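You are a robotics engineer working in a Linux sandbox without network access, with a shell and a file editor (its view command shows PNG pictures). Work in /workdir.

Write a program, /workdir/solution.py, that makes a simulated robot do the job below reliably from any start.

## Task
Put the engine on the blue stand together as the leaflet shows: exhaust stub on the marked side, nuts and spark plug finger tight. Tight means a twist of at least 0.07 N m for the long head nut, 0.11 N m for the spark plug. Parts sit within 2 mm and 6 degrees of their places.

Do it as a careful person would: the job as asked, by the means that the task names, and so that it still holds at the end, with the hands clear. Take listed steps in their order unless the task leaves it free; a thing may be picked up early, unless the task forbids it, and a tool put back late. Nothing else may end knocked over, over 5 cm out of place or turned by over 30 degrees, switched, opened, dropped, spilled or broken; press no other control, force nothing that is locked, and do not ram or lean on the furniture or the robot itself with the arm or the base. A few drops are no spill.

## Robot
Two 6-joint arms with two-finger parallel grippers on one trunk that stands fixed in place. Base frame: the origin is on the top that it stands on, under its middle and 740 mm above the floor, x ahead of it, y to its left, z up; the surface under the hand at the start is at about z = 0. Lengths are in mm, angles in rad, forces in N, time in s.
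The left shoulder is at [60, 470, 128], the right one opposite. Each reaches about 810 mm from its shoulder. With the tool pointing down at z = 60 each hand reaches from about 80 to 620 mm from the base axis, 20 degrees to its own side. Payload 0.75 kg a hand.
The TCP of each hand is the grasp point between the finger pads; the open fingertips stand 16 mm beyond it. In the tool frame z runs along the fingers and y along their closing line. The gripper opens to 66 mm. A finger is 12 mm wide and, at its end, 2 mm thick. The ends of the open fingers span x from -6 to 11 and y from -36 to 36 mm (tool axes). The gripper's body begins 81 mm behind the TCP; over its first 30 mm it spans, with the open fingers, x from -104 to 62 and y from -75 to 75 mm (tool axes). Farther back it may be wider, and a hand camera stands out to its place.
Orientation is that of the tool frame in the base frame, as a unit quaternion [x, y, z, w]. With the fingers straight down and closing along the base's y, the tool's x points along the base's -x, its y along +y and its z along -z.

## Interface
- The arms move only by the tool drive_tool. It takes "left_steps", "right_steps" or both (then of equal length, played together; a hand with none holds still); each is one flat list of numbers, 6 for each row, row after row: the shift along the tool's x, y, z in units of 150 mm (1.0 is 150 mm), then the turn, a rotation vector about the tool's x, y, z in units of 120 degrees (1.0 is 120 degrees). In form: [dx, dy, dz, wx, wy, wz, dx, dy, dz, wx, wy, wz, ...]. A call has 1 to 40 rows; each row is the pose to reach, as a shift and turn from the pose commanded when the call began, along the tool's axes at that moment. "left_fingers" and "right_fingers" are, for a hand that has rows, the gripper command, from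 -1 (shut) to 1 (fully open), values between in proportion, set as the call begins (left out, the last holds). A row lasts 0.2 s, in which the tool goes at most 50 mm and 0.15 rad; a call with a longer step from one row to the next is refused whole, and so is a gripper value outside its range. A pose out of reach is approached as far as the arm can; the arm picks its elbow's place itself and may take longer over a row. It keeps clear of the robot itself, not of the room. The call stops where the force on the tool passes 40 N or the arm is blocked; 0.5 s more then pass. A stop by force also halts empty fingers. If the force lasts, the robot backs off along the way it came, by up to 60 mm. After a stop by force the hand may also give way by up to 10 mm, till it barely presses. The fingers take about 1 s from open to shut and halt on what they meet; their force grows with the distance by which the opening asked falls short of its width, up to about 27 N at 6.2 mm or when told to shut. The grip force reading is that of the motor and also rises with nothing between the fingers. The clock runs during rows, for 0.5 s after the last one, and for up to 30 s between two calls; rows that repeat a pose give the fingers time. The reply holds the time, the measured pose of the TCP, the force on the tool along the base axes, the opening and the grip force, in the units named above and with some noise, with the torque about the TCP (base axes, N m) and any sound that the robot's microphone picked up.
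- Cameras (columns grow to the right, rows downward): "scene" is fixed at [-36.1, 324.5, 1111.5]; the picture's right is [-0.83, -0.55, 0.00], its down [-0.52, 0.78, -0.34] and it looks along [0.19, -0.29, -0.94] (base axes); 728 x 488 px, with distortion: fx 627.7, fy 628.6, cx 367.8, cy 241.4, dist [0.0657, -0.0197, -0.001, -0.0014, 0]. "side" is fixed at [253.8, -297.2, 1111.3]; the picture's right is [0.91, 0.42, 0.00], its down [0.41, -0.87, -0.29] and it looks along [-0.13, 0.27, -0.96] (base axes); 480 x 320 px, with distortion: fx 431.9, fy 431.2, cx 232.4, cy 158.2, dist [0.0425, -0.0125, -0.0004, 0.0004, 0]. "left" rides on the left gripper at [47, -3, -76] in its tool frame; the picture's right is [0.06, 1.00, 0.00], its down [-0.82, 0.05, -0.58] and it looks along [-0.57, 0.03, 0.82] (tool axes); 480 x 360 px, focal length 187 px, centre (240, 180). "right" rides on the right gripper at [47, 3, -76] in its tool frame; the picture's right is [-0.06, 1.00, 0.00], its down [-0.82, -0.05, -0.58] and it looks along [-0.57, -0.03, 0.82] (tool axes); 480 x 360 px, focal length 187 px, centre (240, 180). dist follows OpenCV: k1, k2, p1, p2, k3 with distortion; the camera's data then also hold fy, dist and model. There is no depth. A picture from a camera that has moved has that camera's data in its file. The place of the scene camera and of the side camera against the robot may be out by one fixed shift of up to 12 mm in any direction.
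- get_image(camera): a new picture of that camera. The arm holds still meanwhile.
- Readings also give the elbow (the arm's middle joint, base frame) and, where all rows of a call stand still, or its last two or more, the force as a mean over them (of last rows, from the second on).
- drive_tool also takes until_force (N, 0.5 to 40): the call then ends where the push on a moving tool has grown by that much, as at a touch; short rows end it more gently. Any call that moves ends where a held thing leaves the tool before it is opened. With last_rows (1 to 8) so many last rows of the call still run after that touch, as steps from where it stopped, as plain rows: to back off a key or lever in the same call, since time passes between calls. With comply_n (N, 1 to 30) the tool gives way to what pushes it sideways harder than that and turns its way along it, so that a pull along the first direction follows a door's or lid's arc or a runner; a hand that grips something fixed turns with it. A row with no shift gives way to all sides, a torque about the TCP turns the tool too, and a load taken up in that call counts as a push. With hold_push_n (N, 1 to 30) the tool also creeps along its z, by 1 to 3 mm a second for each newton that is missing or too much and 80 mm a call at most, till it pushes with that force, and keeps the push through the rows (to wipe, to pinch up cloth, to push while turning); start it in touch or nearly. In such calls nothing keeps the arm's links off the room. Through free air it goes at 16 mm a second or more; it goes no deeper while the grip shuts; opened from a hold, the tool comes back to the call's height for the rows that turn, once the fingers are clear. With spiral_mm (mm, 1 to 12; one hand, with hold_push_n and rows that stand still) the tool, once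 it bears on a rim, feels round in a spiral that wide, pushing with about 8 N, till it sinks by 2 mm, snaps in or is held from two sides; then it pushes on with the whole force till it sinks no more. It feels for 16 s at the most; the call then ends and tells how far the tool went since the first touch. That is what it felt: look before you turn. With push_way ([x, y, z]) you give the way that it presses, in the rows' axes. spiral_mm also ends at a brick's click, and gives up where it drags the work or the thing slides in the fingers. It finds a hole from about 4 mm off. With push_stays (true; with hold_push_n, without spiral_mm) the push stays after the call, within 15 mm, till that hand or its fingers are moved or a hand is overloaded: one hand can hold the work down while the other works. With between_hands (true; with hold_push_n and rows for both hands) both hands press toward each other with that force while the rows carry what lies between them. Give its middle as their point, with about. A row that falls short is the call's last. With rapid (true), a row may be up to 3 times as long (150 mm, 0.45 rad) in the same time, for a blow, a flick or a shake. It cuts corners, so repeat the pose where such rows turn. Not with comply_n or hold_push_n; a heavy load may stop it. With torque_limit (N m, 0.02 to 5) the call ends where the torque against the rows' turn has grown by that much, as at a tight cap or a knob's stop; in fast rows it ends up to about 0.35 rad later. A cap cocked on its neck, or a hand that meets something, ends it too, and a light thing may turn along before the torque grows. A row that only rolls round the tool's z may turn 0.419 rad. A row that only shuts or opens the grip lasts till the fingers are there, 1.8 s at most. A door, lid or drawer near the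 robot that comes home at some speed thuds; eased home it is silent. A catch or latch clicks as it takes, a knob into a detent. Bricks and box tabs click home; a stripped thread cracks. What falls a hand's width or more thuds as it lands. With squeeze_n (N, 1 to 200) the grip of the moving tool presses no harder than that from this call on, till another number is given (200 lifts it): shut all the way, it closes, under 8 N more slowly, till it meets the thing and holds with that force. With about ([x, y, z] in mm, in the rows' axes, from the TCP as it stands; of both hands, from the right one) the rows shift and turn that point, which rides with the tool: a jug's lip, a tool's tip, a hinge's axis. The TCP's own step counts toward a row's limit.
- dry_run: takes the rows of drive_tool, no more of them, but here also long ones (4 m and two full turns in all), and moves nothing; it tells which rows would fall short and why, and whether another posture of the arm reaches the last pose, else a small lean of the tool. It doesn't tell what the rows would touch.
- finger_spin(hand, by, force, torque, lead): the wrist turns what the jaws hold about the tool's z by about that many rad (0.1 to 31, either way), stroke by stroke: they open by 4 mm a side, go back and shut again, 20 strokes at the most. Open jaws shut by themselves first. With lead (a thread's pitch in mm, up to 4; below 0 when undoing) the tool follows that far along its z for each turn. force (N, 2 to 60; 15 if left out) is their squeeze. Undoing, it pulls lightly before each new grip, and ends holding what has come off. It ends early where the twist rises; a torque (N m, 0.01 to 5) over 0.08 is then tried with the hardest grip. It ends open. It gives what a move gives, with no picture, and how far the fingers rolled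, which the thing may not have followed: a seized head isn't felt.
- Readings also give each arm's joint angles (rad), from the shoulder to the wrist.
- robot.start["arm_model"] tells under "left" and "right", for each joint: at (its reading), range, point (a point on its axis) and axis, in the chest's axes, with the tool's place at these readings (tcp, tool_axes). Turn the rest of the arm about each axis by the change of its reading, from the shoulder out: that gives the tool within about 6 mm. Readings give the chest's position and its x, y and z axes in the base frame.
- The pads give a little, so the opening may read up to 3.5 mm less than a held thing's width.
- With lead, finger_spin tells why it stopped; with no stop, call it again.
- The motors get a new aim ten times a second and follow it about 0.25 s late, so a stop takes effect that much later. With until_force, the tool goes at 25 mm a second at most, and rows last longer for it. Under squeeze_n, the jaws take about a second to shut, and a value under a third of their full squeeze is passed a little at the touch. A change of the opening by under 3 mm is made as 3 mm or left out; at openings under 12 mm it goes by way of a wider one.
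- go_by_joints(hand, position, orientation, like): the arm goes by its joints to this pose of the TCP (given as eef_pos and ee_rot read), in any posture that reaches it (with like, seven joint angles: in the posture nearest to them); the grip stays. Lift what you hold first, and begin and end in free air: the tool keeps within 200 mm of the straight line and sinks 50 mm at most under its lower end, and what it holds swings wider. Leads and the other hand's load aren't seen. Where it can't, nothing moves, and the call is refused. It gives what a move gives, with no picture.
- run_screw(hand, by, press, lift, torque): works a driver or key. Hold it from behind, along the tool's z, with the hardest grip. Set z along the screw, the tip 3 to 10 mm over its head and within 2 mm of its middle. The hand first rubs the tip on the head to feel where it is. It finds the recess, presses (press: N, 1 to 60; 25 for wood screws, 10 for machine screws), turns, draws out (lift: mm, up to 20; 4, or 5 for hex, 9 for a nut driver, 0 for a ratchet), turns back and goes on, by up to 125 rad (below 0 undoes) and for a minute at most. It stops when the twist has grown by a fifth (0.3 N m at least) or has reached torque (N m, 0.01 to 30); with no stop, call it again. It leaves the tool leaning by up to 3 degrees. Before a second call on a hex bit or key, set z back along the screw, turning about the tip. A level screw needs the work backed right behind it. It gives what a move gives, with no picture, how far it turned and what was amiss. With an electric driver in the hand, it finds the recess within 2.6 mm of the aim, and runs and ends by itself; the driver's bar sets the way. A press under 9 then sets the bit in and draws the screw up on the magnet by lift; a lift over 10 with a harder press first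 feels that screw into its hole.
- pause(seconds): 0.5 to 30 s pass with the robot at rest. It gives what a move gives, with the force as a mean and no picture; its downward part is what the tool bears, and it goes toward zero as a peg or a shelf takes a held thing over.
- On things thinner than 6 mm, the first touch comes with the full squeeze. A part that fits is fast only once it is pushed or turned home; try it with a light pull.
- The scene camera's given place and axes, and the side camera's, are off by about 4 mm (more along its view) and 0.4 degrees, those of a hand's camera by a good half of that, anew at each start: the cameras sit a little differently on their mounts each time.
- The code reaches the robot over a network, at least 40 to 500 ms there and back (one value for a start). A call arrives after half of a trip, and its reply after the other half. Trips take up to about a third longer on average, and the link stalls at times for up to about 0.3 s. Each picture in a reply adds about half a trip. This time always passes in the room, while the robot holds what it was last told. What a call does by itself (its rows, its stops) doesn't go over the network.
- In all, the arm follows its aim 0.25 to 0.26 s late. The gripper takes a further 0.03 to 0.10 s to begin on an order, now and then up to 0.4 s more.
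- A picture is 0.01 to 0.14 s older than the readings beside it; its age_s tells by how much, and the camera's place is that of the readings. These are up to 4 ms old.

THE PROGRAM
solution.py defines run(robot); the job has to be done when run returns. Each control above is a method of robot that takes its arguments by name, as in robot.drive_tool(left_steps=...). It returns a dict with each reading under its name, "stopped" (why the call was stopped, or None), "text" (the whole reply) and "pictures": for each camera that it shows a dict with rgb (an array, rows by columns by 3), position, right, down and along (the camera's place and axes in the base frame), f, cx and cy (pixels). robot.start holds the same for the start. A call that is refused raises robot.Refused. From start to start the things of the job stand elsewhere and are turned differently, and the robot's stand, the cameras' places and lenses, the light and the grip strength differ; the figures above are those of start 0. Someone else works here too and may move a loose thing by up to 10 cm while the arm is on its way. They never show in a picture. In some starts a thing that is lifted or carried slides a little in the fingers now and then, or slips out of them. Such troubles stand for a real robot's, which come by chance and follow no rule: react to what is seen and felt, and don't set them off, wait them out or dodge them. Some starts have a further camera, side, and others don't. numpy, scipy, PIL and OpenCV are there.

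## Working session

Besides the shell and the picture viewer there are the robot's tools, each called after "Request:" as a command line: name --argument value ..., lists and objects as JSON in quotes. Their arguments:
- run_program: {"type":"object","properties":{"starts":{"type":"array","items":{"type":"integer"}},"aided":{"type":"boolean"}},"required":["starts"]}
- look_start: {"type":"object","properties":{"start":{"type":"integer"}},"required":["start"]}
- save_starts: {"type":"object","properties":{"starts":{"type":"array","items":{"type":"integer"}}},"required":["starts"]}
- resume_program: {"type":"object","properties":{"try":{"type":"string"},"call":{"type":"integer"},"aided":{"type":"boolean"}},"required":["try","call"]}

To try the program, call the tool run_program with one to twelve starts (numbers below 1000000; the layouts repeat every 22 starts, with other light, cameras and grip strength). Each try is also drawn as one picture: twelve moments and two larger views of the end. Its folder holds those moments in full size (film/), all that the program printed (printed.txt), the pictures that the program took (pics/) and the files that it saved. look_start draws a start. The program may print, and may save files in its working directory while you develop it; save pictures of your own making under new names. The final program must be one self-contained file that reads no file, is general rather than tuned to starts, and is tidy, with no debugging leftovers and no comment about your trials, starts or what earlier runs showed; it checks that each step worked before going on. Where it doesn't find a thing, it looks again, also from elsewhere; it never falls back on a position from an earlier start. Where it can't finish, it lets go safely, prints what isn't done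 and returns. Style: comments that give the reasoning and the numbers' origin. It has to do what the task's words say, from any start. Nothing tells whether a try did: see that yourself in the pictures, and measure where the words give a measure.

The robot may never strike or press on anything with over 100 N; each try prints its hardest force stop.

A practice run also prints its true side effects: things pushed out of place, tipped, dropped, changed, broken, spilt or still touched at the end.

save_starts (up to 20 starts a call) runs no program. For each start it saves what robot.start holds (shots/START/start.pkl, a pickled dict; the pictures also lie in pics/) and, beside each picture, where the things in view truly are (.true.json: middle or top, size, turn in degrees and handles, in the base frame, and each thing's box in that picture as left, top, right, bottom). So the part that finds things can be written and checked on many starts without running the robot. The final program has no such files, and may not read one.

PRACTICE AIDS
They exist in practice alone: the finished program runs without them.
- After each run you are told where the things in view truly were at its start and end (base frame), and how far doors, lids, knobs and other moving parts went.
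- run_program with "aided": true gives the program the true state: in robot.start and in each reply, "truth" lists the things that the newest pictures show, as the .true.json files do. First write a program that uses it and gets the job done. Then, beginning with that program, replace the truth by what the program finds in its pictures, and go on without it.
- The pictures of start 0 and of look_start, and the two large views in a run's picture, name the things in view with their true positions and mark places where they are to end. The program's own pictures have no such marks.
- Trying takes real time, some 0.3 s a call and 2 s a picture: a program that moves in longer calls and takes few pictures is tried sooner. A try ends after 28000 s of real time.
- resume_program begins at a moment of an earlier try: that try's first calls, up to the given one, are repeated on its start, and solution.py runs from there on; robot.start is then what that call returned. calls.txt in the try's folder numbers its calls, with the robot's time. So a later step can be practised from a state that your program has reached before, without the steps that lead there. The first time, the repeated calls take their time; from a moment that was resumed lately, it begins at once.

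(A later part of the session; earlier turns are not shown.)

```bash
cd /workdir; cat src/80_fit.py
```

```text
# ------------------------------------------------------------------ putting a part on

class Fitting:
    """Brings one part from where it waits to its seat."""

    def __init__(self, plan):
        self.plan, self.name, self.grip, self.part = plan, plan.name, plan.grip, plan.seat.kind
        self.hand, self.arm, self.world = plan.hand, plan.hand.arm, plan.hand.world
        self.origin, self.stray = present_seat(self.world, self.name), is_stray(self.world, self.name)
        self.loose = self.origin.base if self.origin.base in ('board', 'rest') else self.name
        self.pinch, self.tumbled = self.grip.width, self.grip not in GRIPS[self.part]

    def grasp(self):
        return self.world.where(self.name) @ self.plan.hold

    def spy(self, mm):
        """Find the waiting part, and first what it lies on, which may have been nudged by mm."""
        world, hand, load = self.world, self.hand, self.world.carried_by(self.loose)
        world.loosen(self.loose, level_spread(world.where(self.loose), mm, mm))
        hand.snap()
        share = hand.see(self.loose, load, jump=level_spread(world.where(self.loose), 6, 5))
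        # A small or tumbled part shows too few edges to be called missing here; the fingers will tell.
        if share < .4 and not self.stray and not self.tumbled:
            raise Lost(self.loose)
        if self.name != self.loose:
            hand.see(self.name)

    def take(self):
        world, hand, grip = self.world, self.hand, self.grip
        self.arm.fingers(grip.width + grip.spare)
        hand.go(shift(0, 0, headroom(world, self.name)) @ grip.before(self.grasp()))
        self.spy(1.5)
        hand.slide(shift(0, 0, 15) @ grip.before(self.grasp()))
        self.spy(.3)
        for _ in range(5):
            # On the run along the fingers, all joints come to move the way that they end.
            goal = self.grasp()
            path = [shift(0, 0, h) @ grip.before(goal) for h in (8, 5, 2)]
            path += [goal @ shift(0, 0, -d) for d in (*np.arange(grip.run, 5, -4), 5, 3, 1.5, 0)]
            if self.stray or self.name == 'head':
                # Here the fingertips go down till they touch.
                hand.follow(path + [shift(0, 0, -4 * self.stray) @ goal], until_force=8, free=False)
            elif not hand.follow(path) and self.arm.stopped != 'out of reach':
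                raise Trouble(f'the hand was stopped on its way to the {self.part}')
            self.spy(1.5)
            miss = apply(inv(self.grasp()) @ hand.tool(), grip.pad) - grip.pad
            print('take miss', miss)
            if self.stray:
                # Having touched the top, the fingers are as low as they can get.
                down = hand.tool()[2, :3]
                miss = miss - down * np.clip(miss @ down, -4, 4)
            if (abs(miss) < (2.2, 2.5, 1.8)).all():
                break
            hand.slide(grip.before(hand.tool()), free=False)
            hand.lift(12)
            self.spy(1)
        else:
            raise Trouble(f'the fingers did not get round the {self.part}')
        self.arm.fingers(0)
        self.pinch = self.arm.width
        if not self.held():
            raise Lost(self.name)
        # The pads give, so the opening reads up to 3.5 mm less than the part's width; a tilted finger in a round hole makes it more.
        if not -3.5 < self.pinch - grip.width < (grip.spare / 2 if grip.heavy else 3):
            raise Trouble(f'the fingers shut to {self.pinch} mm, which is not the {self.part}')
        world.follow()
        # A hexagon that was taken by its corners rolls onto its flats.
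        world.hand_over(self.name, hand.side, spread(1.2, (3, 3, 15) if self.stray else 2))
        hand.look(self.name, 'bench')

    def held(self):
        return self.arm.width > self.grip.width / 3

    def offset(self):
        """How far the part is from its place, in the axes of the seat's base."""
        return (inv(self.world.where(self.plan.seat.base)) @ self.world.where(self.name))[:3, 3] - self.plan.place[:3, 3]

    def height(self):
        return self.offset()[2]

    def aside(self):
        return math.hypot(*self.offset()[:2])

    def goal(self, height=0.):
        """The tool's pose that holds the part so far over its seat."""
        return self.world.where(self.plan.seat.base) @ shift(0, 0, height) @ self.plan.place @ inv(self.world.value[self.name])

    def look(self, **options):
        return self.hand.look(self.name, self.plan.seat.base, **options)

    def watch(self, mm=.3, degrees=1.5):
        """Follow the held part, which may have moved so much in the fingers, or slid much farther."""
        if not self.held():
            raise Lost(self.name)
        # Between the pads it slides mostly along its own axis, and swings about the closing line (y).
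        hold = inv(self.world.value[self.name])
        pinch = upright(*apply(hold, self.grip.pad), math.degrees(math.atan2(-hold[0, 1], hold[1, 1])))
        self.world.loosen(self.name, scatter(spread((.6 * mm, .3 * mm, mm), (degrees / 2, degrees, degrees / 2)), pinch))
        self.look(jump=scatter(spread((1.2, .4, 3.5), (3, 7, 3)), pinch))

    def replan(self):
        """After a slide in the fingers, the planned pose of the tool may be out of reach or collide."""
        hold = inv(self.world.value[self.name])
        if max(np.divide(gap(hold @ shift(*self.grip.pad), self.plan.hold @ shift(*self.grip.pad)), (3.5, 6))) < 1:
            return False
        plans = Planner(self.hand, self.name, [self.plan.seat], self.grip).onward(hold)
        plan = max(plans, key=lambda plan: plan.merit, default=None)
        print('replan', untwist(inv(self.plan.hold) @ hold) / spread(1, 1), plan and plan.drop)
        if plan is None:
            raise Trouble(f'the {self.part} has slid too far in the fingers')
        self.plan = plan
        return True

    def rise(self):
        """Straight up, off the pin or the studs."""
        x, y, z = (inv(self.world.where('crankcase')) @ self.world.where(self.name))[:3, 3]
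        if math.hypot(x, y) < 60 and z > -20:
            self.hand.lift(max(1, STUD_TOP + 18 - z), free=False)
        else:
            self.hand.lift(40)

    def carry(self):
        self.rise()
        self.watch(.4, 2)
        if self.grip.heavy and not min(self.pinch, self.grip.width) - 1.5 < self.arm.width < self.pinch + 1.5:
            raise Trouble(f'the {self.part} is slipping')
        self.replan()
        for _ in range(3):
            self.hand.go(self.goal(self.plan.seat.hover))
            self.watch(1, 3)
            if not self.replan():
                break

    def press(self, poses):
        """Where the arm is stiff, a few millimetres past a touch would press hard."""
        self.hand.follow(poses, free=False, until_force=20)
        self.watch(.5, 3)

    def wiggle(self, height, radius):
        """Go round twice while pressing on, which frees the joints and lets the chamfers guide the part."""
        ring = [shift(radius * math.cos(a), radius * math.sin(a)) for a in np.arange(16) * math.pi / 4]
        self.press([way @ self.goal(height) for way in ring + [np.eye(4)]])
        print('wiggle', self.offset(), self.arm.force)

    def line_up(self):
        """Come to rest just over the entry; the joints are most exact after a short run in one way."""
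        entry = self.plan.seat.entry
        for allowed in (1.8, 2.2, 2.6, 3):
            self.hand.slide(self.goal(entry + 13), free=False)
            self.hand.sink(self.goal(entry), (10, 7, 4.5))
            self.watch()
            print('over', self.offset() - (0, 0, entry))
            if self.aside() < allowed:
                return
        raise Trouble(f'the {self.part} could not be lined up')

    def caught(self):
        """A light pull: a part that doesn't come up has caught on its stud or thread."""
        before = self.height()
        self.hand.lift(9, free=False)
        print('pull', before, self.height(), self.arm.force)
        return self.height() < before + 2.5

    def set_on(self):
        """Bring the part down through the seat's entry."""
        entry, press = self.plan.seat.entry, self.grip.press
        # The studs' chamfers are 2 mm long.
        inside = entry - np.clip(entry - self.plan.drop - 1.5, 2.3, 3.2)
        for _ in range(5):
            self.line_up()
            self.press([self.goal(entry + h) for h in (3.5, 2.5, 1.6, .9, .2, -.5, -1.2, -2, -3, -4.5, -6)])
            print('after', self.offset() - (0, 0, entry), self.arm.force)
            for depth, radius in ((3 + press / 2, 1.2), (press, 2.2)):
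                if self.height() > inside:
                    self.wiggle(entry - depth, radius)
            if self.height() <= inside and self.aside() < 2.5 or self.caught():
                return
        raise Trouble(f'the {self.part} did not go on')

    def lower(self):
        """Down the studs, 30 mm between looks; what sticks on the way is wiggled."""
        drop, stalls = self.plan.drop, 0
        while (height := self.height()) > drop + 1.5 and stalls < 3:
            aim = max(drop, height - 30)
            self.hand.sink(self.goal(), np.linspace(height, aim, 2 + int((height - aim) / 5))[1:], free=False, until_force=14)
            self.watch()
            print('lower', aim, self.offset(), self.arm.force)
            if self.height() > height - 1.5:
                # A light part that sits on its stud finds the rest of the way best by itself.
                if not self.grip.heavy or self.height() < drop + 3:
                    return
                stalls += 1
                self.wiggle(self.height() - self.grip.press, .8 * stalls)

    def let_go(self):
        """Open and rise clear; gives whether the part is sure to lie in its place."""
        world, hand, seat, height = self.world, self.hand, self.plan.seat, self.height()
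        clear = hand.tool()[2, 3] + seat.hover - height
        self.arm.fingers(self.grip.width + self.grip.spare, relax=True)
        world.put(self.name, seat.base, shift(0, 0, seat.loose) @ self.plan.place, spread((.5, .5, 1.5), (1, 1, 4 if seat.loose else 1)))
        share = self.look()
        hand.slide(hand.tool() @ shift(0, 0, -7), free=False)
        hand.lift(max(10, clear - hand.tool()[2, 3]))
        share = max(share, self.look())
        print('clear', self.offset(), share)
        # A light part that has gone well down its stud can't have left it, even if it is hidden now.
        return not self.grip.heavy and height < seat.entry - 15 or share >= enough(self.name) and seat.holds(world.value[self.name])

    def lay_down(self):
        """On the bench it goes by touch; where the part then lies is for the cameras to find."""
        hand = self.hand
        hand.go(self.goal(self.plan.seat.hover))
        hand.sink(self.goal(), [32, 24, *np.arange(16, -9 if self.grip.heavy else -3, -2)], free=False, until_force=8)
        self.arm.fingers(self.arm.width + self.grip.spare, relax=True)
        self.world.hand_over(self.name, 'bench', spread(3, 3))
        hand.slide(self.grip.before(hand.tool()), pace=4, free=False)
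        hand.lift(40, free=False)

    def put_back(self):
        """Set the part down where it was taken from."""
        if self.aside() < 10:
            self.rise()
        self.plan = dataclasses.replace(self.plan, seat=self.origin, place=self.origin.place, drop=0)
        if self.origin.base == 'bench':
            self.lay_down()
            raise Lost(self.name)
        self.hand.go(self.goal(self.origin.hover))
        with contextlib.suppress(Trouble):
            self.set_on()
        if not self.let_go():
            raise Lost(self.name)

    def run(self):
        """Gives whether the part is sure to lie in its place."""
        self.take()
        if self.plan.seat.base == 'bench':
            self.rise()
            self.lay_down()
            return False
        try:
            self.carry()
            self.set_on()
        except Trouble:
            if not self.held():
                raise Lost(self.name) from None
            self.put_back()
            raise
        # What leaves the fingers now slides down the stud by itself.
        with contextlib.suppress(Lost):
            self.lower()
        return self.let_go()
```

```bash
cd /workdir; cat src/90_job.py src/60_hand.py
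```

```text
# ------------------------------------------------------------------ the job

class Job:
    """Works through the leaflet; after any trouble it takes stock and goes on from there."""

    def __init__(self, robot):
        self.robot = robot
        self.world = World({side: Arm(robot, side) for side in SIDES})
        self.hands = {side: Hand(self.world, side) for side in SIDES}
        self.scout = Scout(robot, self.world, self.hands)
        self.calibrated, self.fitted, self.tight = set(), {}, set()
        self.homes, self.lost, self.failed = {}, {}, []
        self.failures, self.attempts = collections.Counter(), collections.Counter()

    def use(self, hand):
        """Clear the other arm away; with both at home, check that nothing has been moved."""
        if any(other.away() for other in self.hands.values() if other is not hand):
            self.scout.compare(self.scout.overview())

    def calibrate(self, hand):
        self.use(hand)
        self.scout.calibrate(hand)
        self.calibrated.add(hand.side)

    def plans(self, names, seats, grips=GRIPS):
        for hand, name in itertools.product(self.hands.values(), names if seats else ()):
            for grip in grips[kind(name)]:
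                yield from Planner(hand, name, seats, grip).plans()

    def merit(self, plan):
        """Grips that have failed before count less."""
        return plan.merit - 1.5 * sum((old.name, old.hand) == (plan.name, plan.hand) and gap(old.hold, plan.hold)[1] < 25
                                      for old in self.failed)

    def best(self, names, seat):
        return max(self.plans(names, [seat]), key=self.merit, default=None)

    def detour(self, name, goals, grips):
        """The best plan that lays a part on the bench, so that the next grip can bring it to one of the goals."""
        world, place = self.world, self.world.where(name)
        plans = sorted(self.plans([name], bench_seats(world, name), grips), key=self.merit, reverse=True)
        kept, tried = (world.parent[name], world.value[name]), set()
        try:
            for plan in plans:
                if plan.seat not in tried and len(tried) < 250:
                    tried.add(plan.seat)
                    world.parent[name], world.value[name] = 'bench', fallen(kind(name), plan.place)
                    if grips is TURNS and lean(plan.place) < 45 or any(self.plans([name], goals, grips)):
                        return plan
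        finally:
            world.parent[name], world.value[name] = kept
        # From upside down, any quarter turn helps.
        return next((plan for plan in plans if lean(plan.place) < lean(place) - 45), None)

    def rescue(self, name, seat):
        """If no one grip brings a part to its seat, it goes by way of its old place or of the bench."""
        world = self.world
        if name in TURNS and lean(world.where(name)) > 30:
            return self.detour(name, [goal for goal in bench_seats(world, name) if lean(goal.place) < 45], TURNS)
        for goal in (seat, self.homes[name]):
            plan = self.best([name], goal)
            if not plan and seat.kind in LENGTHS and lean(world.where(name)) > 45:
                world.put(name, 'bench', world.where(name) @ shift(0, 0, LENGTHS[seat.kind]) @ FLIPPED, spread(1.5, 3))
                plan = self.best([name], goal)
            if plan:
                return plan
        return self.detour(name, [seat], GRIPS)

    def plan(self, seat):
        """What lies astray goes first."""
        world = self.world
        waiting = [name for name in world.things() if kind(name) == seat.kind and name not in self.fitted.values()]
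        for name in waiting:
            home = self.homes.setdefault(name, present_seat(world, name))
            if world.parent[name] != home.base or max(gap(world.value[name], home.place)) > 15:
                if plan := self.rescue(name, seat):
                    return plan
        return self.best([name for name in waiting if lean(world.where(name)) < 30], seat)

    def fit(self, seat):
        world = self.world
        if seat.kind == 'cylinder' and world.parent['cylinder'] == 'bench' and lean(world.where('cylinder')) < 30:
            self.scout.orient()
        plan = self.plan(seat)
        if plan is None:
            raise Trouble(f'no hand reaches both the {seat.kind} and its place')
        print('plan', plan.name, plan.hand.side, plan.seat.base, plan.place[:3, 3], 'lean %.0f drop %.1f merit %.2f slant %.0f %.0f' % (lean(plan.place), plan.drop, plan.merit, lean(world.where(plan.name) @ plan.hold @ DOWN), lean(plan.place @ plan.hold @ DOWN)), plan.grip.spot)
        self.use(plan.hand)
        fitting = Fitting(plan)
        try:
            sure = fitting.run()
        except Trouble as trouble:
            # A part that has been moved, or has slipped, tells nothing against the usual grip.
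            self.failed += [plan] * (fitting.stray or fitting.tumbled or not isinstance(trouble, Lost))
            raise
        if plan.seat.base == 'bench':
            sure = self.scout.inspect(plan.name, apply(plan.place, body(seat.kind)[1]) * (1, 1, 0))
            self.lost.update({} if sure else {plan.name: plan.place[:2, 3]})
        if not sure:
            raise Lost(plan.name)
        if plan.seat is seat:
            self.fitted[seat] = plan.name

    def lies_at(self, name, seat):
        """Whether a part has fallen into a seat or, if it is a wide one, onto the studs' tops."""
        sigma = spread((.6, .6, 1.5), (1, 1, 17 if seat.kind in THREADS else 1))
        return (self.scout.confirm(name, seat.base, shift(0, 0, seat.loose) @ seat.place, sigma, spread((.7, .7, 7), (4, 4, 2)))
                or name in WIDE and seat.base == 'crankcase' and self.scout.confirm(
                    name, seat.base, shift(0, 0, seat.entry) @ seat.place, spread((7, 7, 1), (1.5, 1.5, 8)), spread((4, 4, 4), (9, 9, 4))))

    def find(self, name):
        """A part that left the fingers near a seat is sought there first, then by its colour, then in the other seats."""
        world, scout = self.world, self.scout
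        if kind(name) not in PAINT or name not in self.lost:
            return scout.search(name)
        step = next((step for step in STEPS if any(seat not in self.fitted for seat in step)), [])
        seats = [seat for seat in step if seat.kind == kind(name) and seat not in self.fitted]

        def way(seat):
            return math.dist(self.lost[name], (world.where(seat.base) @ seat.place)[:2, 3])

        # Only a small part bounces far.
        seats = [seat for seat in seats if way(seat) < 100] if name in STANDING else sorted([*seats, self.homes[name]], key=way)
        if not (any(self.lies_at(name, seat) for seat in seats if way(seat) < 60) or scout.hunt(name, self.lost[name])
                or any(self.lies_at(name, seat) for seat in seats if way(seat) >= 60)):
            if name not in STANDING:
                raise Lost(name)
            scout.search(name)
        del self.lost[name]
        for seat in seats:
            T = inv(world.where(seat.base) @ seat.place) @ world.where(name)
            square = abs(wrap(heading(T), GRIPS[seat.kind][0].period)) < 8 and lean(T) < 25
            # What hangs on its studs is taken again if it is heavy; else the next part pushes it home.
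            if square and math.hypot(*T[:2, 3]) < 4 and T[2, 3] < (2.5 if name in STANDING else seat.entry - 1):
                if world.parent[name] != seat.base:
                    world.put(name, seat.base, shift(0, 0, seat.loose) @ seat.place, spread(1, (1, 1, 17)))
                self.fitted.update({seat: name} if seat in step else {})

    def screw(self, seat):
        screwing = Screwing(self.world, self.hands.values(), self.fitted[seat], seat)
        print('stance', screwing.hand.side, round(lean(screwing.slant)), screwing.first, screwing.last)
        self.use(screwing.hand)
        screwing.run()
        self.tight.add(seat)

    def tasks(self):
        """What is still to do, in order: words, action, and what it acts on."""
        for name in dict.fromkeys([*STANDING, *self.lost]):
            # The leaflet matters only as a thing to keep off.
            if not self.world.known(name) and not (name == 'leaflet' and self.failures[name]):
                yield f'find the {kind(name)}', self.find, name
        for side, hand in self.hands.items():
            if side not in self.calibrated:
                yield f'look at the engine with the {side} hand', self.calibrate, hand
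        for step in STEPS:
            yield from ((f'put on a {seat.kind}', self.fit, seat) for seat in step if seat not in self.fitted)
            yield from ((f'tighten a {seat.kind}', self.screw, seat) for seat in step if seat.kind in THREADS and seat not in self.tight)

    def take_stock(self, trouble):
        """Let go, rise clear, and strike out what can no longer be relied on."""
        world = self.world
        gone = [trouble.name] if isinstance(trouble, Lost) else []
        for name in gone + [name for side in SIDES for name in world.carried_by(side)]:
            if world.known(name):
                self.lost[name] = world.where(name)[:2, 3]
            world.forget(name)
            self.fitted = {seat: other for seat, other in self.fitted.items() if other != name}
        for hand in self.hands.values():
            if hand.away():
                hand.arm.fingers(max(20, hand.arm.width + 8 * hand.arm.gripping()), relax=True)
                hand.back_off()

    def work(self):
        while task := next(self.tasks(), None):
            words, action, what = task
            try:
                action(what)
            except (Trouble, self.robot.Refused) as trouble:
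                print(f'Could not {words}: {trouble}.')
                self.take_stock(trouble)
                self.failures[what] += 1
            self.attempts[what] += 1
            # Setting a tumbled part upright takes several rounds, and it may slip more than once.
            if self.failures[what] > (2 if action == self.find else 5) or self.attempts[what] > 12:
                break


def run(robot):
    job = Job(robot)
    job.scout.survey()
    job.work()
    for hand in job.hands.values():
        with contextlib.suppress(Trouble, robot.Refused):
            hand.go_home()
    left = [words for words, _, _ in job.tasks()]
    print('Not done: ' + '; '.join(left) + '.' if left else 'The engine is together.')


# ------------------------------------------------------------------ a hand and its camera

class Trouble(Exception):
    """Something went wrong that a new attempt may mend."""


class Lost(Trouble):
    """A thing isn't where it was believed to be."""

    def __init__(self, name):
        super().__init__(f'the {kind(name)} is not where it was')
        self.name = name


class Hand:
    """Moves one arm by true poses, as the world's filter knows them."""

    def __init__(self, world, side):
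        self.world, self.side, self.arm = world, side, world.arms[side]
        self.camera, self.home = side + ' camera', self.arm.q
        self.view = View(self.arm.robot.start['pictures'][side])
        world.see(self.view, self.camera, side)

    def tool(self):
        return self.world.where(self.side)

    def reading(self, T):
        return self.world.reading_for(self.side, T)

    def room(self, width=None, **options):
        return Room(self.world, self.side, self.arm.width if width is None else width, **options)

    def snap(self):
        self.world.follow()
        self.view = View(self.arm.robot.get_image(camera=self.side)['pictures'][self.side])
        self.world.see(self.view, self.camera, self.side, least=.6)

    def see(self, name, others=(), **options):
        return self.world.see(self.view, self.camera, name, others, **options)

    def look(self, name, base='crankcase', **options):
        """Take a picture, find the hand's own place by the base in it, and then the thing; gives its share."""
        self.snap()
        if base not in ('crankcase', 'bench'):
            self.see(base, [other for other in self.world.carried_by(base) if other != name])
        for landmark in self.world.landmarks() if base == 'crankcase' else ():
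            if landmark != name:
                self.see(landmark)
        return self.see(name, **options)

    def travel(self, q, **options):
        rows = self.room(**options).route(self.arm.q, q)
        if rows is None:
            raise Trouble(f'no free way for the {self.side} arm')
        if not self.arm.drive(rows):
            raise Trouble(f'the {self.side} arm was stopped: {self.arm.stopped}')

    def go(self, T, **options):
        self.travel(self.reading(T), **options)

    def follow(self, poses, **options):
        rows = np.array([self.reading(T) for T in poses])
        return self.arm.drive(np.clip(rows, LOWEST - .5, HIGHEST + .5), **options)

    def slide(self, T, pace=10., **options):
        """Along a straight line, pace mm a row."""
        start = self.tool()
        step = untwist(inv(start) @ T)
        n = math.ceil(max(np.divide(gap(start, T), (pace, 4.))) + 1e-6)
        return self.follow([start @ twist(step * k / n) for k in range(1, n + 1)], **options)

    def sink(self, T, heights, **options):
        """Straight down the line over T; the first row puts the tool on that line."""
        return self.follow([shift(0, 0, h) @ T for h in heights], **options)

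    def lift(self, mm, **options):
        return self.slide(shift(0, 0, mm) @ self.tool(), **options)

    def back_off(self):
        """Rise until the hand is 25 mm clear of everything, or as far as the arm reaches."""
        room = self.room()
        for mm in range(0, 130, 10):
            q = self.reading(shift(0, 0, mm) @ self.tool())
            if room.at(q) > 25 or slack(self.reading(shift(0, 0, mm + 10) @ self.tool())) < 0:
                break
        if mm:
            self.lift(mm, free=False)

    def away(self):
        return abs(self.arm.q - self.home).max() > 5

    def go_home(self):
        if self.away():
            self.travel(self.home)

    def shows(self, T, name, place, covers):
        """How much of a thing at place the camera would see from the tool pose T (0 to 1)."""
        seen = inv(T @ self.world.value[self.camera]) @ place
        shape = SHAPES[kind(name)]
        return self.view.sight(shape, seen, covers)[4].sum() / shape.edges[:, 8].sum()

    def viewpoints(self, point, far, margin, tilts=(-45, -30, -15, 0, 15)):
        """Joint readings, nearest first, that put a point into the picture's free upper half, far mm off."""
        room, found = self.room(), []
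        ahead = apply(self.world.value[self.camera], np.array([0, -.45, .89]) * far)
        for yaw, tilt in itertools.product(range(0, 360, 20), tilts):
            q = self.reading(upright(*point, yaw) @ turn('y', tilt) @ DOWN @ shift(*-ahead))
            if slack(q) > 2 and room.at(q) > margin:
                found.append(q)
        return sorted(found, key=lambda q: abs(q - self.arm.q).max())

    def views_of(self, name, distances):
        """Merits and joint readings of the views of a thing: the larger and the less hidden, the better."""
        world, place = self.world, self.world.where(name)
        mount, solids = world.value[self.camera], world.covers('bench', [name, *SIDES])
        fingers = gripper_shape(self.arm.width).placed(inv(mount))
        for far in distances:
            for q in self.viewpoints(apply(place, SHAPES[kind(name)].edges[:, :3].mean(0)), far, 20):
                T = links(self.side, q + world.error(self.side))[1]
                shown = self.shows(T, name, place, fingers + [planes @ T @ mount for planes in solids])
                yield shown * 150 / far - abs(q - self.arm.q).max() / 2000 + .05 * self.away(), q
```

```bash
cd /workdir; cat src/75_scout.py src/72_blots.py
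```

```text
# ------------------------------------------------------------------ finding things

BENCH = ((-50, 560), (-560, 560))
# For each thing that stands on the bench: the level of its origin, the turns to try first (half of
# them are ruled out by symmetry; the leaflet faces its reader), and the share of its edges that has
# to be found, which lies over what other things and shadows reach.
STANDING = {'crankcase': (DECK, (-45, 45), .5), 'board': (0, (-180, 180), .5), 'rest': (0, (-180, 0), .6),
            'cylinder': (0, (-180, 0), .6), 'head': (0, (-180, 0), .48), 'leaflet': (0, (-135, -45), .5)}


def enough(name):
    """The share of a part's edges that proves it in a near view. An empty boss has rings much like a washer's."""
    return .53 if kind(name) == 'washer' else .43


class Scout:
    """Finds the things on the bench, and finds them again when they have been moved."""

    def __init__(self, robot, world, hands):
        self.robot, self.world, self.hands = robot, world, hands
        self.fixed = [name for name in robot.start['pictures'] if name not in SIDES]
        self.shares = {}
        for base, load in (('board', ON_BOARD), ('rest', ON_REST)):
            for k, (part, T) in enumerate(load):
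                world.put(f'{part} {k}' if base == 'board' else part, base, T, spread((.5, .5, .2), (.3, .3, 2)))

    def load(self, name):
        return [] if name == 'crankcase' else self.world.carried_by(name)

    def spot(self, name, camera, view, area, yaws):
        """Sweep one picture for a thing, and enter it in the world if it is there."""
        world, (z, _, sure) = self.world, STANDING[name]
        finds = view.sweep(world.where(camera), world.shape(name, self.load(name)), z, yaws, area, world.covers(camera, [name]))
        for share, T in finds:
            print('   spot', name, camera, round(share, 2), T[:3, 3].round(), round(heading(T)))
            if share < sure:
                break
            clash = distance(apply(inv(T), robot_shape().skin), stacked(SHAPES[name].solids)) < -15
            if all(lo < v < hi for v, (lo, hi) in zip(T[:2, 3], area)) and not clash:
                world.put(name, 'bench', upright(*T[:2, 3], z, heading(T)), spread((15, 15, .5), (.2, .2, 3)))
                if name == 'rest' and self.green('base gasket', camera, view) < self.green('head gasket', camera, view):
                    world.nudge(name, spread(0, (0, 0, 180)))
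                self.shares = {key: old for key, old in self.shares.items() if key[1] != name}
                return True
        return False

    def green(self, gasket, camera, view):
        """The rest looks the same both ways round, but the base gasket is green and the other copper."""
        band = [(a * x, b * y, .5) for x, y in ((28, 13), (13, 28)) for a in (1, -1) for b in (1, -1)]
        rgb = sample(view.image, view.project(apply(inv(self.world.where(camera)) @ self.world.where(gasket), band))[None])[0]
        return np.median(rgb[:, 1] - rgb[:, 0])

    def compare(self, views):
        """Fit all things in the fixed cameras' views; what shows far worse than before has been moved."""
        for (camera, view), name in itertools.product(views, STANDING):
            if self.world.known(name) and self.world.parent[name] == 'bench':
                share = self.world.see(view, camera, name, self.load(name), least=.5)
                before = self.shares.setdefault((camera, name), share)
                if before > .55 and share < .6 * before and name != 'crankcase':
                    raise Lost(name)

    def clear_for(self, hand):
        for other in self.hands.values():
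            if other is not hand:
                other.go_home()

    def overview(self):
        for hand in self.hands.values():
            hand.go_home()
        return [(name + ' camera', View(self.robot.get_image(camera=name)['pictures'][name])) for name in self.fixed]

    def tour(self, area):
        """Views of a hand camera from high over the area, its middle first."""
        middle = np.mean(area, 1)
        spots = [middle + np.multiply(way, np.ptp(area, axis=1)) / 3 for way in ((0, 0), (0, 1), (0, -1), (1, 0), (-1, 0))]
        for x, y in spots:
            hand = self.hands['left' if y > 0 else 'right']
            self.clear_for(hand)
            # With the fingertips at 280 mm the hand passes over all things, even unknown ones.
            high = [q for q in hand.viewpoints((x, y, 0), 430, 40) if links(hand.side, q)[1][2, 3] > 296]
            if high:
                hand.travel(high[0])
                hand.snap()
                yield hand.camera, hand.view

    def search(self, name, area=BENCH):
        """Look anew, with the fixed cameras and then from the hands."""
        self.world.forget(name)
        views = self.overview()
        for camera, view in itertools.chain(views, self.tour(area)):
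            if self.spot(name, camera, view, area, (-180, 180) if name == 'crankcase' else STANDING[name][1]):
                return self.compare(views)
        raise Lost(name)

    def visit(self, name, distances=(150, 190, 240), over=0.):
        """Take the hands to where a thing should show best, one place after the other, well apart and over a height."""
        views = [(merit, hand, q) for hand in self.hands.values() for merit, q in hand.views_of(name, distances)
                 if links(hand.side, q)[1][2, 3] > over]
        views, used = [view for view in views if view[0] > .08], []

        def wrist(hand, q):
            return apply(links(hand.side, q)[1], (0, 0, -HAND))

        def worth(view):
            """A view from elsewhere tells the depth."""
            return view[0] + min([.3] + [math.dist(wrist(*view[1:]), old) / 500 for old in used])

        while views:
            _, hand, q = max(views, key=worth)
            views = [view for view in views if view[1] is not hand or abs(view[2] - q).max() > 30]
            self.clear_for(hand)
            if hand.room().route(hand.arm.q, q) is not None:
                used.append(wrist(hand, q))
                hand.travel(q)
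                yield hand

    def coloured(self, name, hand):
        """How much of a part has its own colour in a hand's picture. An empty seat has edges much like the part's."""
        points = apply(inv(self.world.where(hand.camera)) @ self.world.where(name), body(kind(name))[0])
        points = points[hand.view.shown(points, self.world.covers(hand.camera, [name]))]
        return np.mean(sample(hand.view.unpainted(PAINT[kind(name)]), hand.view.project(points)[None]) < 1.5) if len(points) else 0

    def confirm(self, name, base, T, sigma, jump=None):
        """Suppose that a thing is at T on base; it is, if it shows there in two views of three."""
        self.world.put(name, base, T, sigma)
        shares = []
        for hand in itertools.islice(self.visit(name), 3):
            shares.append(hand.look(name, base, least=enough(name), jump=jump) * (self.coloured(name, hand) > .3))
            print('   confirm', name, base, shares, self.world.where(name)[:3, 3])
            if sum(share >= enough(name) for share in shares) == 2:
                return True
            if max(shares) < .2 or len(shares) == 2 and max(shares) < enough(name):
                break
        self.world.forget(name)
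        return False

    def orient(self):
        """From afar the cylinder looks the same both ways round, so look for the stub at one end, then at the other."""
        world, best = self.world, [0., 0.]
        for end in (0, 1):
            world.put('stub', 'cylinder', STUB, spread(.5, .5))
            for hand in itertools.islice(self.visit('stub', over=125), 3):
                best[end] = max(best[end], hand.look('stub', 'cylinder'))
                print('   stub', end, best)
                # The bare bench beside the fins reaches 0.4.
                if best[end] > .55:
                    break
            world.forget('stub')
            if best[end] > max(.55 * (1 - end), best[1 - end]):
                return
            world.put('cylinder', 'bench', world.where('cylinder') @ turn('z', 180), spread((4, 4, .5), (.2, .2, 3)))

    def blots(self, name, camera, view):
        """The patches of a part's colour, and of about its size, that no known thing accounts for."""
        world, part, place = self.world, kind(name), self.world.where(camera)
        paint, radius, back = PAINT[part], body(part)[2], inv(place)
        # Below row 160, a hand's picture shows mostly the gripper.
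        uv = np.argwhere(view.paints[paint][:160 if camera.split()[0] in SIDES else None])[:, ::-1]
        rays = view.rays(np.vstack([uv, (0, 0)]))[:-1]
        backs = [other for other in world.things() if kind(other) in ('board', 'rest')
                 or paint != 'grey' and other != 'leaflet' and PAINT.get(kind(other)) != paint]
        alike = world.covers(camera, [name, *backs]) + trim_shape().placed(back @ world.where('crankcase')) * (paint == 'brass')
        # A gasket's glints and fringes come in all colours.
        for gasket in {'base gasket', 'head gasket'}.intersection(world.things()) - {name}:
            alike += card_shape().placed(back @ world.where(gasket))
        far = place[2, 3] / np.maximum(-rays @ place[2, :3], 1e-3)
        far = np.minimum(far, depth(rays, [planes for other in backs for planes in world.shape(other).placed(back @ world.where(other))]))
        spots = apply(place, rays * far[:, None])
        keep = ((spots[:, :2] > np.min(BENCH, 1)) & (spots[:, :2] < np.max(BENCH, 1))).all(1)
        keep[keep] = np.isinf(depth(rays[keep], alike, -4 if camera.split()[0] in SIDES else -9))
        uv, spots = uv[keep], spots[keep]
        mask = np.zeros(view.size[::-1], np.uint8)
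        mask[uv[:, 1], uv[:, 0]] = 1
        # Thin streaks are grain or fringes, unless the part itself is thin in the picture.
        if radius > 20:
            mask = cv2.morphologyEx(mask, cv2.MORPH_OPEN, np.ones((2, 2)), anchor=(0, 0))
        labels = cv2.connectedComponents(cv2.dilate(mask, np.ones((3, 3))))[1][uv[:, 1], uv[:, 0]]
        covers = world.covers(camera, [name])
        blots = [Blot(view, place, covers, part, uv[labels == k], spots[labels == k]) for k in set(labels) - {0}]
        return [blot for blot in blots if .15 < blot.area < 5 and abs(blot.spot[1]) < BENCH[1][1] - 40]

    def inspect(self, name, spot):
        """Look at a spot from three sides; if the part lies there, enter it in the world."""
        world, blots = self.world, []
        _, middle, radius = body(kind(name))
        world.put(name, 'bench', upright(*spot) @ shift(*-middle[:2]), spread(1, 1))
        # The fingertips keep over the part however it lies.
        for count, hand in enumerate(self.visit(name, np.array((130, 170, 220)) + 1.5 * radius, spot[2] + 2 * radius + 30)):
            hand.look('crankcase')
            blot = min(self.blots(name, hand.camera, hand.view), key=lambda blot: blot.passes(spot), default=None)
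            blots += [blot] if blot and blot.passes(spot) < radius + 20 else []
            # Glare can take the colour out of one view.
            if len(blots) == 3 or count > (3 if blots else 0):
                break
        T, sure = (reckon_large if name in TUMBLED else reckon_small)(blots) if blots else (None, False)
        print('   inspect', name, spot, len(blots), sure, T is not None and (apply(T, middle), lean(T)))
        if not sure:
            world.forget(name)
            return False
        # Pictures tell a height worst; a part that seems to be within 6 mm of a top lies on it.
        height = world.height(name, apply(T, SHAPES[kind(name)].skin))
        T = shift(0, 0, -height * (height < 6)) @ T
        if name in STANDING and lean(T) < 7 and T[2, 3] < 6:
            world.put(name, 'bench', upright(*T[:2, 3], 0, heading(T)), spread((3, 3, .5), (.2, .2, 3)))
        else:
            world.put(name, 'bench', T, scatter(spread((2, 2, .7), 4 if radius > 20 else (1, 1, 8)), inv(T) @ pose(apply(T, middle))))
        hand.see(name)
        return True

    def outlooks(self, name, middle):
        """Views of the fixed cameras, then of the hands, in rings round a spot."""
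        yield from self.overview()
        for radius, count in ((0, 1), (150, 5), (330, 8)):
            for way in np.arange(count) * 360 / count:
                x, y = np.clip(apply(upright(*middle, 0, way), (radius, 0, 0))[:2], np.min(BENCH, 1) + 50, np.max(BENCH, 1) - 80)
                self.world.put(name, 'bench', upright(x, y), spread(1, 1))
                hand = next(self.visit(name, (250, 300), 140), None)
                self.world.forget(name)
                if hand:
                    hand.look('crankcase')
                    yield hand.camera, hand.view

    def hunt(self, name, middle):
        """Look for a dropped part by its colour; whole patches near where it fell go first."""
        def doubt(blot):
            return math.dist(blot.spot[:2], middle) - 400 * min(blot.area, .8)

        tried = []
        for camera, view in self.outlooks(name, middle):
            for blot in sorted(self.blots(name, camera, view), key=doubt)[:3]:
                print('   blot', name, camera, blot.spot)
                if all(math.dist(blot.spot, spot) > 20 for spot in tried):
                    tried.append(blot.spot)
                    if self.inspect(name, blot.spot):
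                        return True
        return False

    def survey(self):
        pictures = self.robot.start['pictures']
        views = [(name + ' camera', View(pictures[name])) for name in self.fixed]
        for camera, view in views:
            self.world.put(camera, 'bench', view.place, spread(8, .4))
        near = [(hand.camera, hand.view) for hand in self.hands.values()]
        for name, (_, yaws, _) in STANDING.items():
            # From afar, the leaflet's four plain edges are easily taken for the room's.
            any(self.spot(name, camera, view, BENCH, yaws) for camera, view in (near + views if name == 'leaflet' else views + near))
        self.compare(views)

    def calibrate(self, hand):
        """Look at the crankcase from several sides, each time from nearer, to learn the joints' offsets."""
        used, shares = [hand.home], []
        for far in (260, 200, 170, 220, 190):
            spots = hand.viewpoints(apply(self.world.where('crankcase'), (0, 0, 50)), far, (far - 100) / 3)
            if spots:
                used.append(max(spots, key=lambda q: min(50, min(abs(q - u)[3:].max() for u in used)) - .1 * abs(q - hand.arm.q).max()))
                hand.travel(used[-1])
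                shares.append(hand.look('crankcase'))
            if sum(share > .5 for share in shares) == 3:
                return
        raise Lost('crankcase')


# ------------------------------------------------------------------ a dropped part in the pictures

class Blot:
    """A patch of a part's colour in one picture."""

    def __init__(self, view, place, covers, part, pixels, spots):
        self.view, self.back, self.covers, self.part = view, inv(place), covers, part
        self.pixels, self.spot, self.eye = pixels[::1 + len(pixels) // 120], np.median(spots, 0), place[:3, 3]
        self.way = (self.spot - self.eye) / math.dist(self.spot, self.eye)
        # In squares of the part's radius: a whole part covers between 0.6 and 2.
        self.area = ((apply(self.back, spots)[:, 2] / view.focal[0] / body(part)[2]) ** 2).sum()

    def passes(self, point):
        """How near the ray through the patch comes to a point."""
        return np.linalg.norm(np.cross(point - self.eye, self.way))

    def over(self, height):
        """The point of that ray which lies so far over the spot where it lands."""
        return self.spot + self.way * height / self.way[2]

    def slid(self, point, by):
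        """A point, moved across the picture by some pixels."""
        seen = apply(self.back, point)
        return apply(inv(self.back), seen + np.r_[by / self.view.focal * seen[2], 0])

    def shown(self, T):
        return self.view.shown(apply(self.back @ T, body(self.part)[0]), self.covers)

    def misses(self, T, shown):
        """In mm, for the part at T: from its shown points to its paint, and from the patch to its points."""
        points, _, radius = body(self.part)
        X = apply(self.back @ T, points)
        uv, mm = self.view.project(X), X[:, 2].mean() / self.view.focal[0]
        # The points lie about a tenth of the radius apart.
        return (sample(self.view.unpainted(PAINT[self.part]), uv[None])[0][shown] * mm,
                np.maximum(cKDTree(uv).query(self.pixels)[0] * mm - radius / 15, 0))


def fit_blots(blots, T, rounds):
    """Move a part from T till it covers the patches and no more; gives the pose and the share that agrees."""
    points, middle, radius = body(blots[0].part)
    # A small part's patches are too coarse to tell a tilt.
    steps, grain = spread(radius / 40, (1.5, 1.5, 1.5) if radius > 20 else (0, 0, 1.5)), 1 + radius / 30
    shown, level = [blot.shown(T) for blot in blots], min(blot.spot[2] for blot in blots)

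    def moved(step):
        return pose(apply(T, middle)) @ twist(step) @ pose(-apply(T, middle)) @ T

    def misses(step):
        """The last one draws the part onto what the rays land on."""
        return [*(miss for blot, some in zip(blots, shown) for miss in blot.misses(moved(step), some)),
                np.array([apply(moved(step), points)[:, 2].min() - level]) / 3]

    for _ in range(rounds):
        groups = misses(np.zeros(6))
        miss = np.concatenate(groups)
        J = np.stack([np.concatenate(misses(step)) - miss for step in np.diag(steps)], 1)
        weight = np.concatenate([1 / len(group) / (1 + (group / (2 * grain)) ** 2) for group in groups if len(group)])
        # The damping keeps what the patches don't tell, such as a dowel's turn about its own axis.
        damping = np.eye(6) * 1e-3 * steps[0] ** 2 * len(groups)
        T = moved(-steps * np.linalg.solve(J.T @ (weight[:, None] * J) + damping, J.T @ (weight * miss)))
    return T, float(np.mean([np.exp(-(group / grain) ** 2).mean() if len(group) else .5 for group in misses(np.zeros(6))[:-1]]))


def crossing(blots, spots):
    """Where rays like the blots' through these spots cross, or, if they run too much alike, near the spots."""
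    across = [np.eye(3) - .998 * np.outer(blot.way, blot.way) for blot in blots]
    return np.linalg.solve(sum(across), sum(A @ spot for A, spot in zip(across, spots)))


def reckon_small(blots):
    """The pose that explains the patches best, and whether that is well enough to believe it."""
    part, point = blots[0].part, crossing(blots, [blot.spot for blot in blots])
    yaws = range(0, 360, 30) if part in RESTING else range(0, 90, 15)
    starts = [upright(*point, yaw) @ rest @ shift(*-body(part)[1]) for rest in RESTING.get(part, [np.eye(4)]) for yaw in yaws]
    fits = sorted((fit_blots(blots, T, 3) for T in starts), key=lambda fit: -fit[1])
    root, found = np.diag(1 / spread(2, 3)), []
    for T, agreed in (fit_blots(blots, T, 7) for T, _ in fits[:20]):
        edges = [blot.view.refine(SHAPES[part], blot.back @ T, blot.back @ T, root, blot.covers)[1] for blot in blots]
        found.append((T, agreed, float(np.mean(edges))))
    T, agreed, edges = max(found, key=lambda f: 2 * f[1] + f[2])
    print('   reckon', 'agreed %.2f edges %.2f' % (agreed, edges))
    return T, agreed > .7 and edges > .2


def fit_edges(blots, shape, T, reaches):
    """One pose for the edges in all the views: the count of edges found beyond chance, their share, and the pose."""
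    root = np.diag(1 / spread(4, 5))
    fits = [blot.view.refine(shape, blot.back @ T, blot.back @ T, root, blot.covers, reaches) for blot in blots]
    steps = [info @ untwist(inv(blot.back @ T) @ seen) for blot, (seen, _, info) in zip(blots, fits)]
    T = T @ twist(np.linalg.solve(sum(info - .9 * root @ root for _, _, info in fits), sum(steps)))
    shares = np.array([share for _, share, _ in fits])
    # A wrong pose still finds about 0.3 of its edges.
    return (shares - .3) @ [blot.view.sight(shape, blot.back @ T, blot.covers)[4].sum() for blot in blots], shares.mean(), T


def reckon_large(blots):
    """As reckon_small, for a part whose outline is much the same all round, so that its edges have to tell."""
    shape, (points, middle, _) = TUMBLED[blots[0].part], body(blots[0].part)
    sparse, rough, tries = shape.thinned(500), [blot.view.rough() for blot in blots], []
    # It lies on a face, or leans over one of its edges.
    for rest in [turn(axis, angle) @ shift(*-middle) for axis in 'xy' for angle in range(0, 360, 18) if axis == 'x' or angle % 180]:
        point = np.mean([blot.over(-apply(rest, points)[:, 2].min()) for blot in blots], 0)
        for T in (upright(*point, yaw) @ rest for yaw in range(0, 360, 10)):
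            finds = [view.search(sparse, blot.back @ T, 24, most=120) for view, blot in zip(rough, blots)]
            found = crossing(blots, [blot.slid(point, by) for blot, (_, by) in zip(blots, finds)])
            tries.append((sum(score for score, _ in finds), 0, pose(found - point) @ T))

    def best(most):
        return [T for _, _, T in sorted(tries, key=lambda fit: -fit[0])[:most]]

    tries = [fit_edges(blots, sparse, T, (5, 4, 3)) for T in best(50)]
    tries = [fit_edges(blots, sparse, T, (3, 2, 2)) for T in best(20)]
    # Little but the stub tells the turns about the bore apart.
    tries = [fit_edges(blots, shape, T, (2, 2, 1.5)) for T in best(6) + [best(1)[0] @ turn('z', yaw) for yaw in (90, 180, 270)]]
    _, share, T = fit_edges(blots, shape, best(1)[0], (1.5, 1.5))
    print('   reckon', 'edges %.2f' % share, [(round(a), round(b, 2), round(lean(c))) for a, b, c in sorted(tries, key=lambda fit: -fit[0])[:5]])
    return T, share > .45
```

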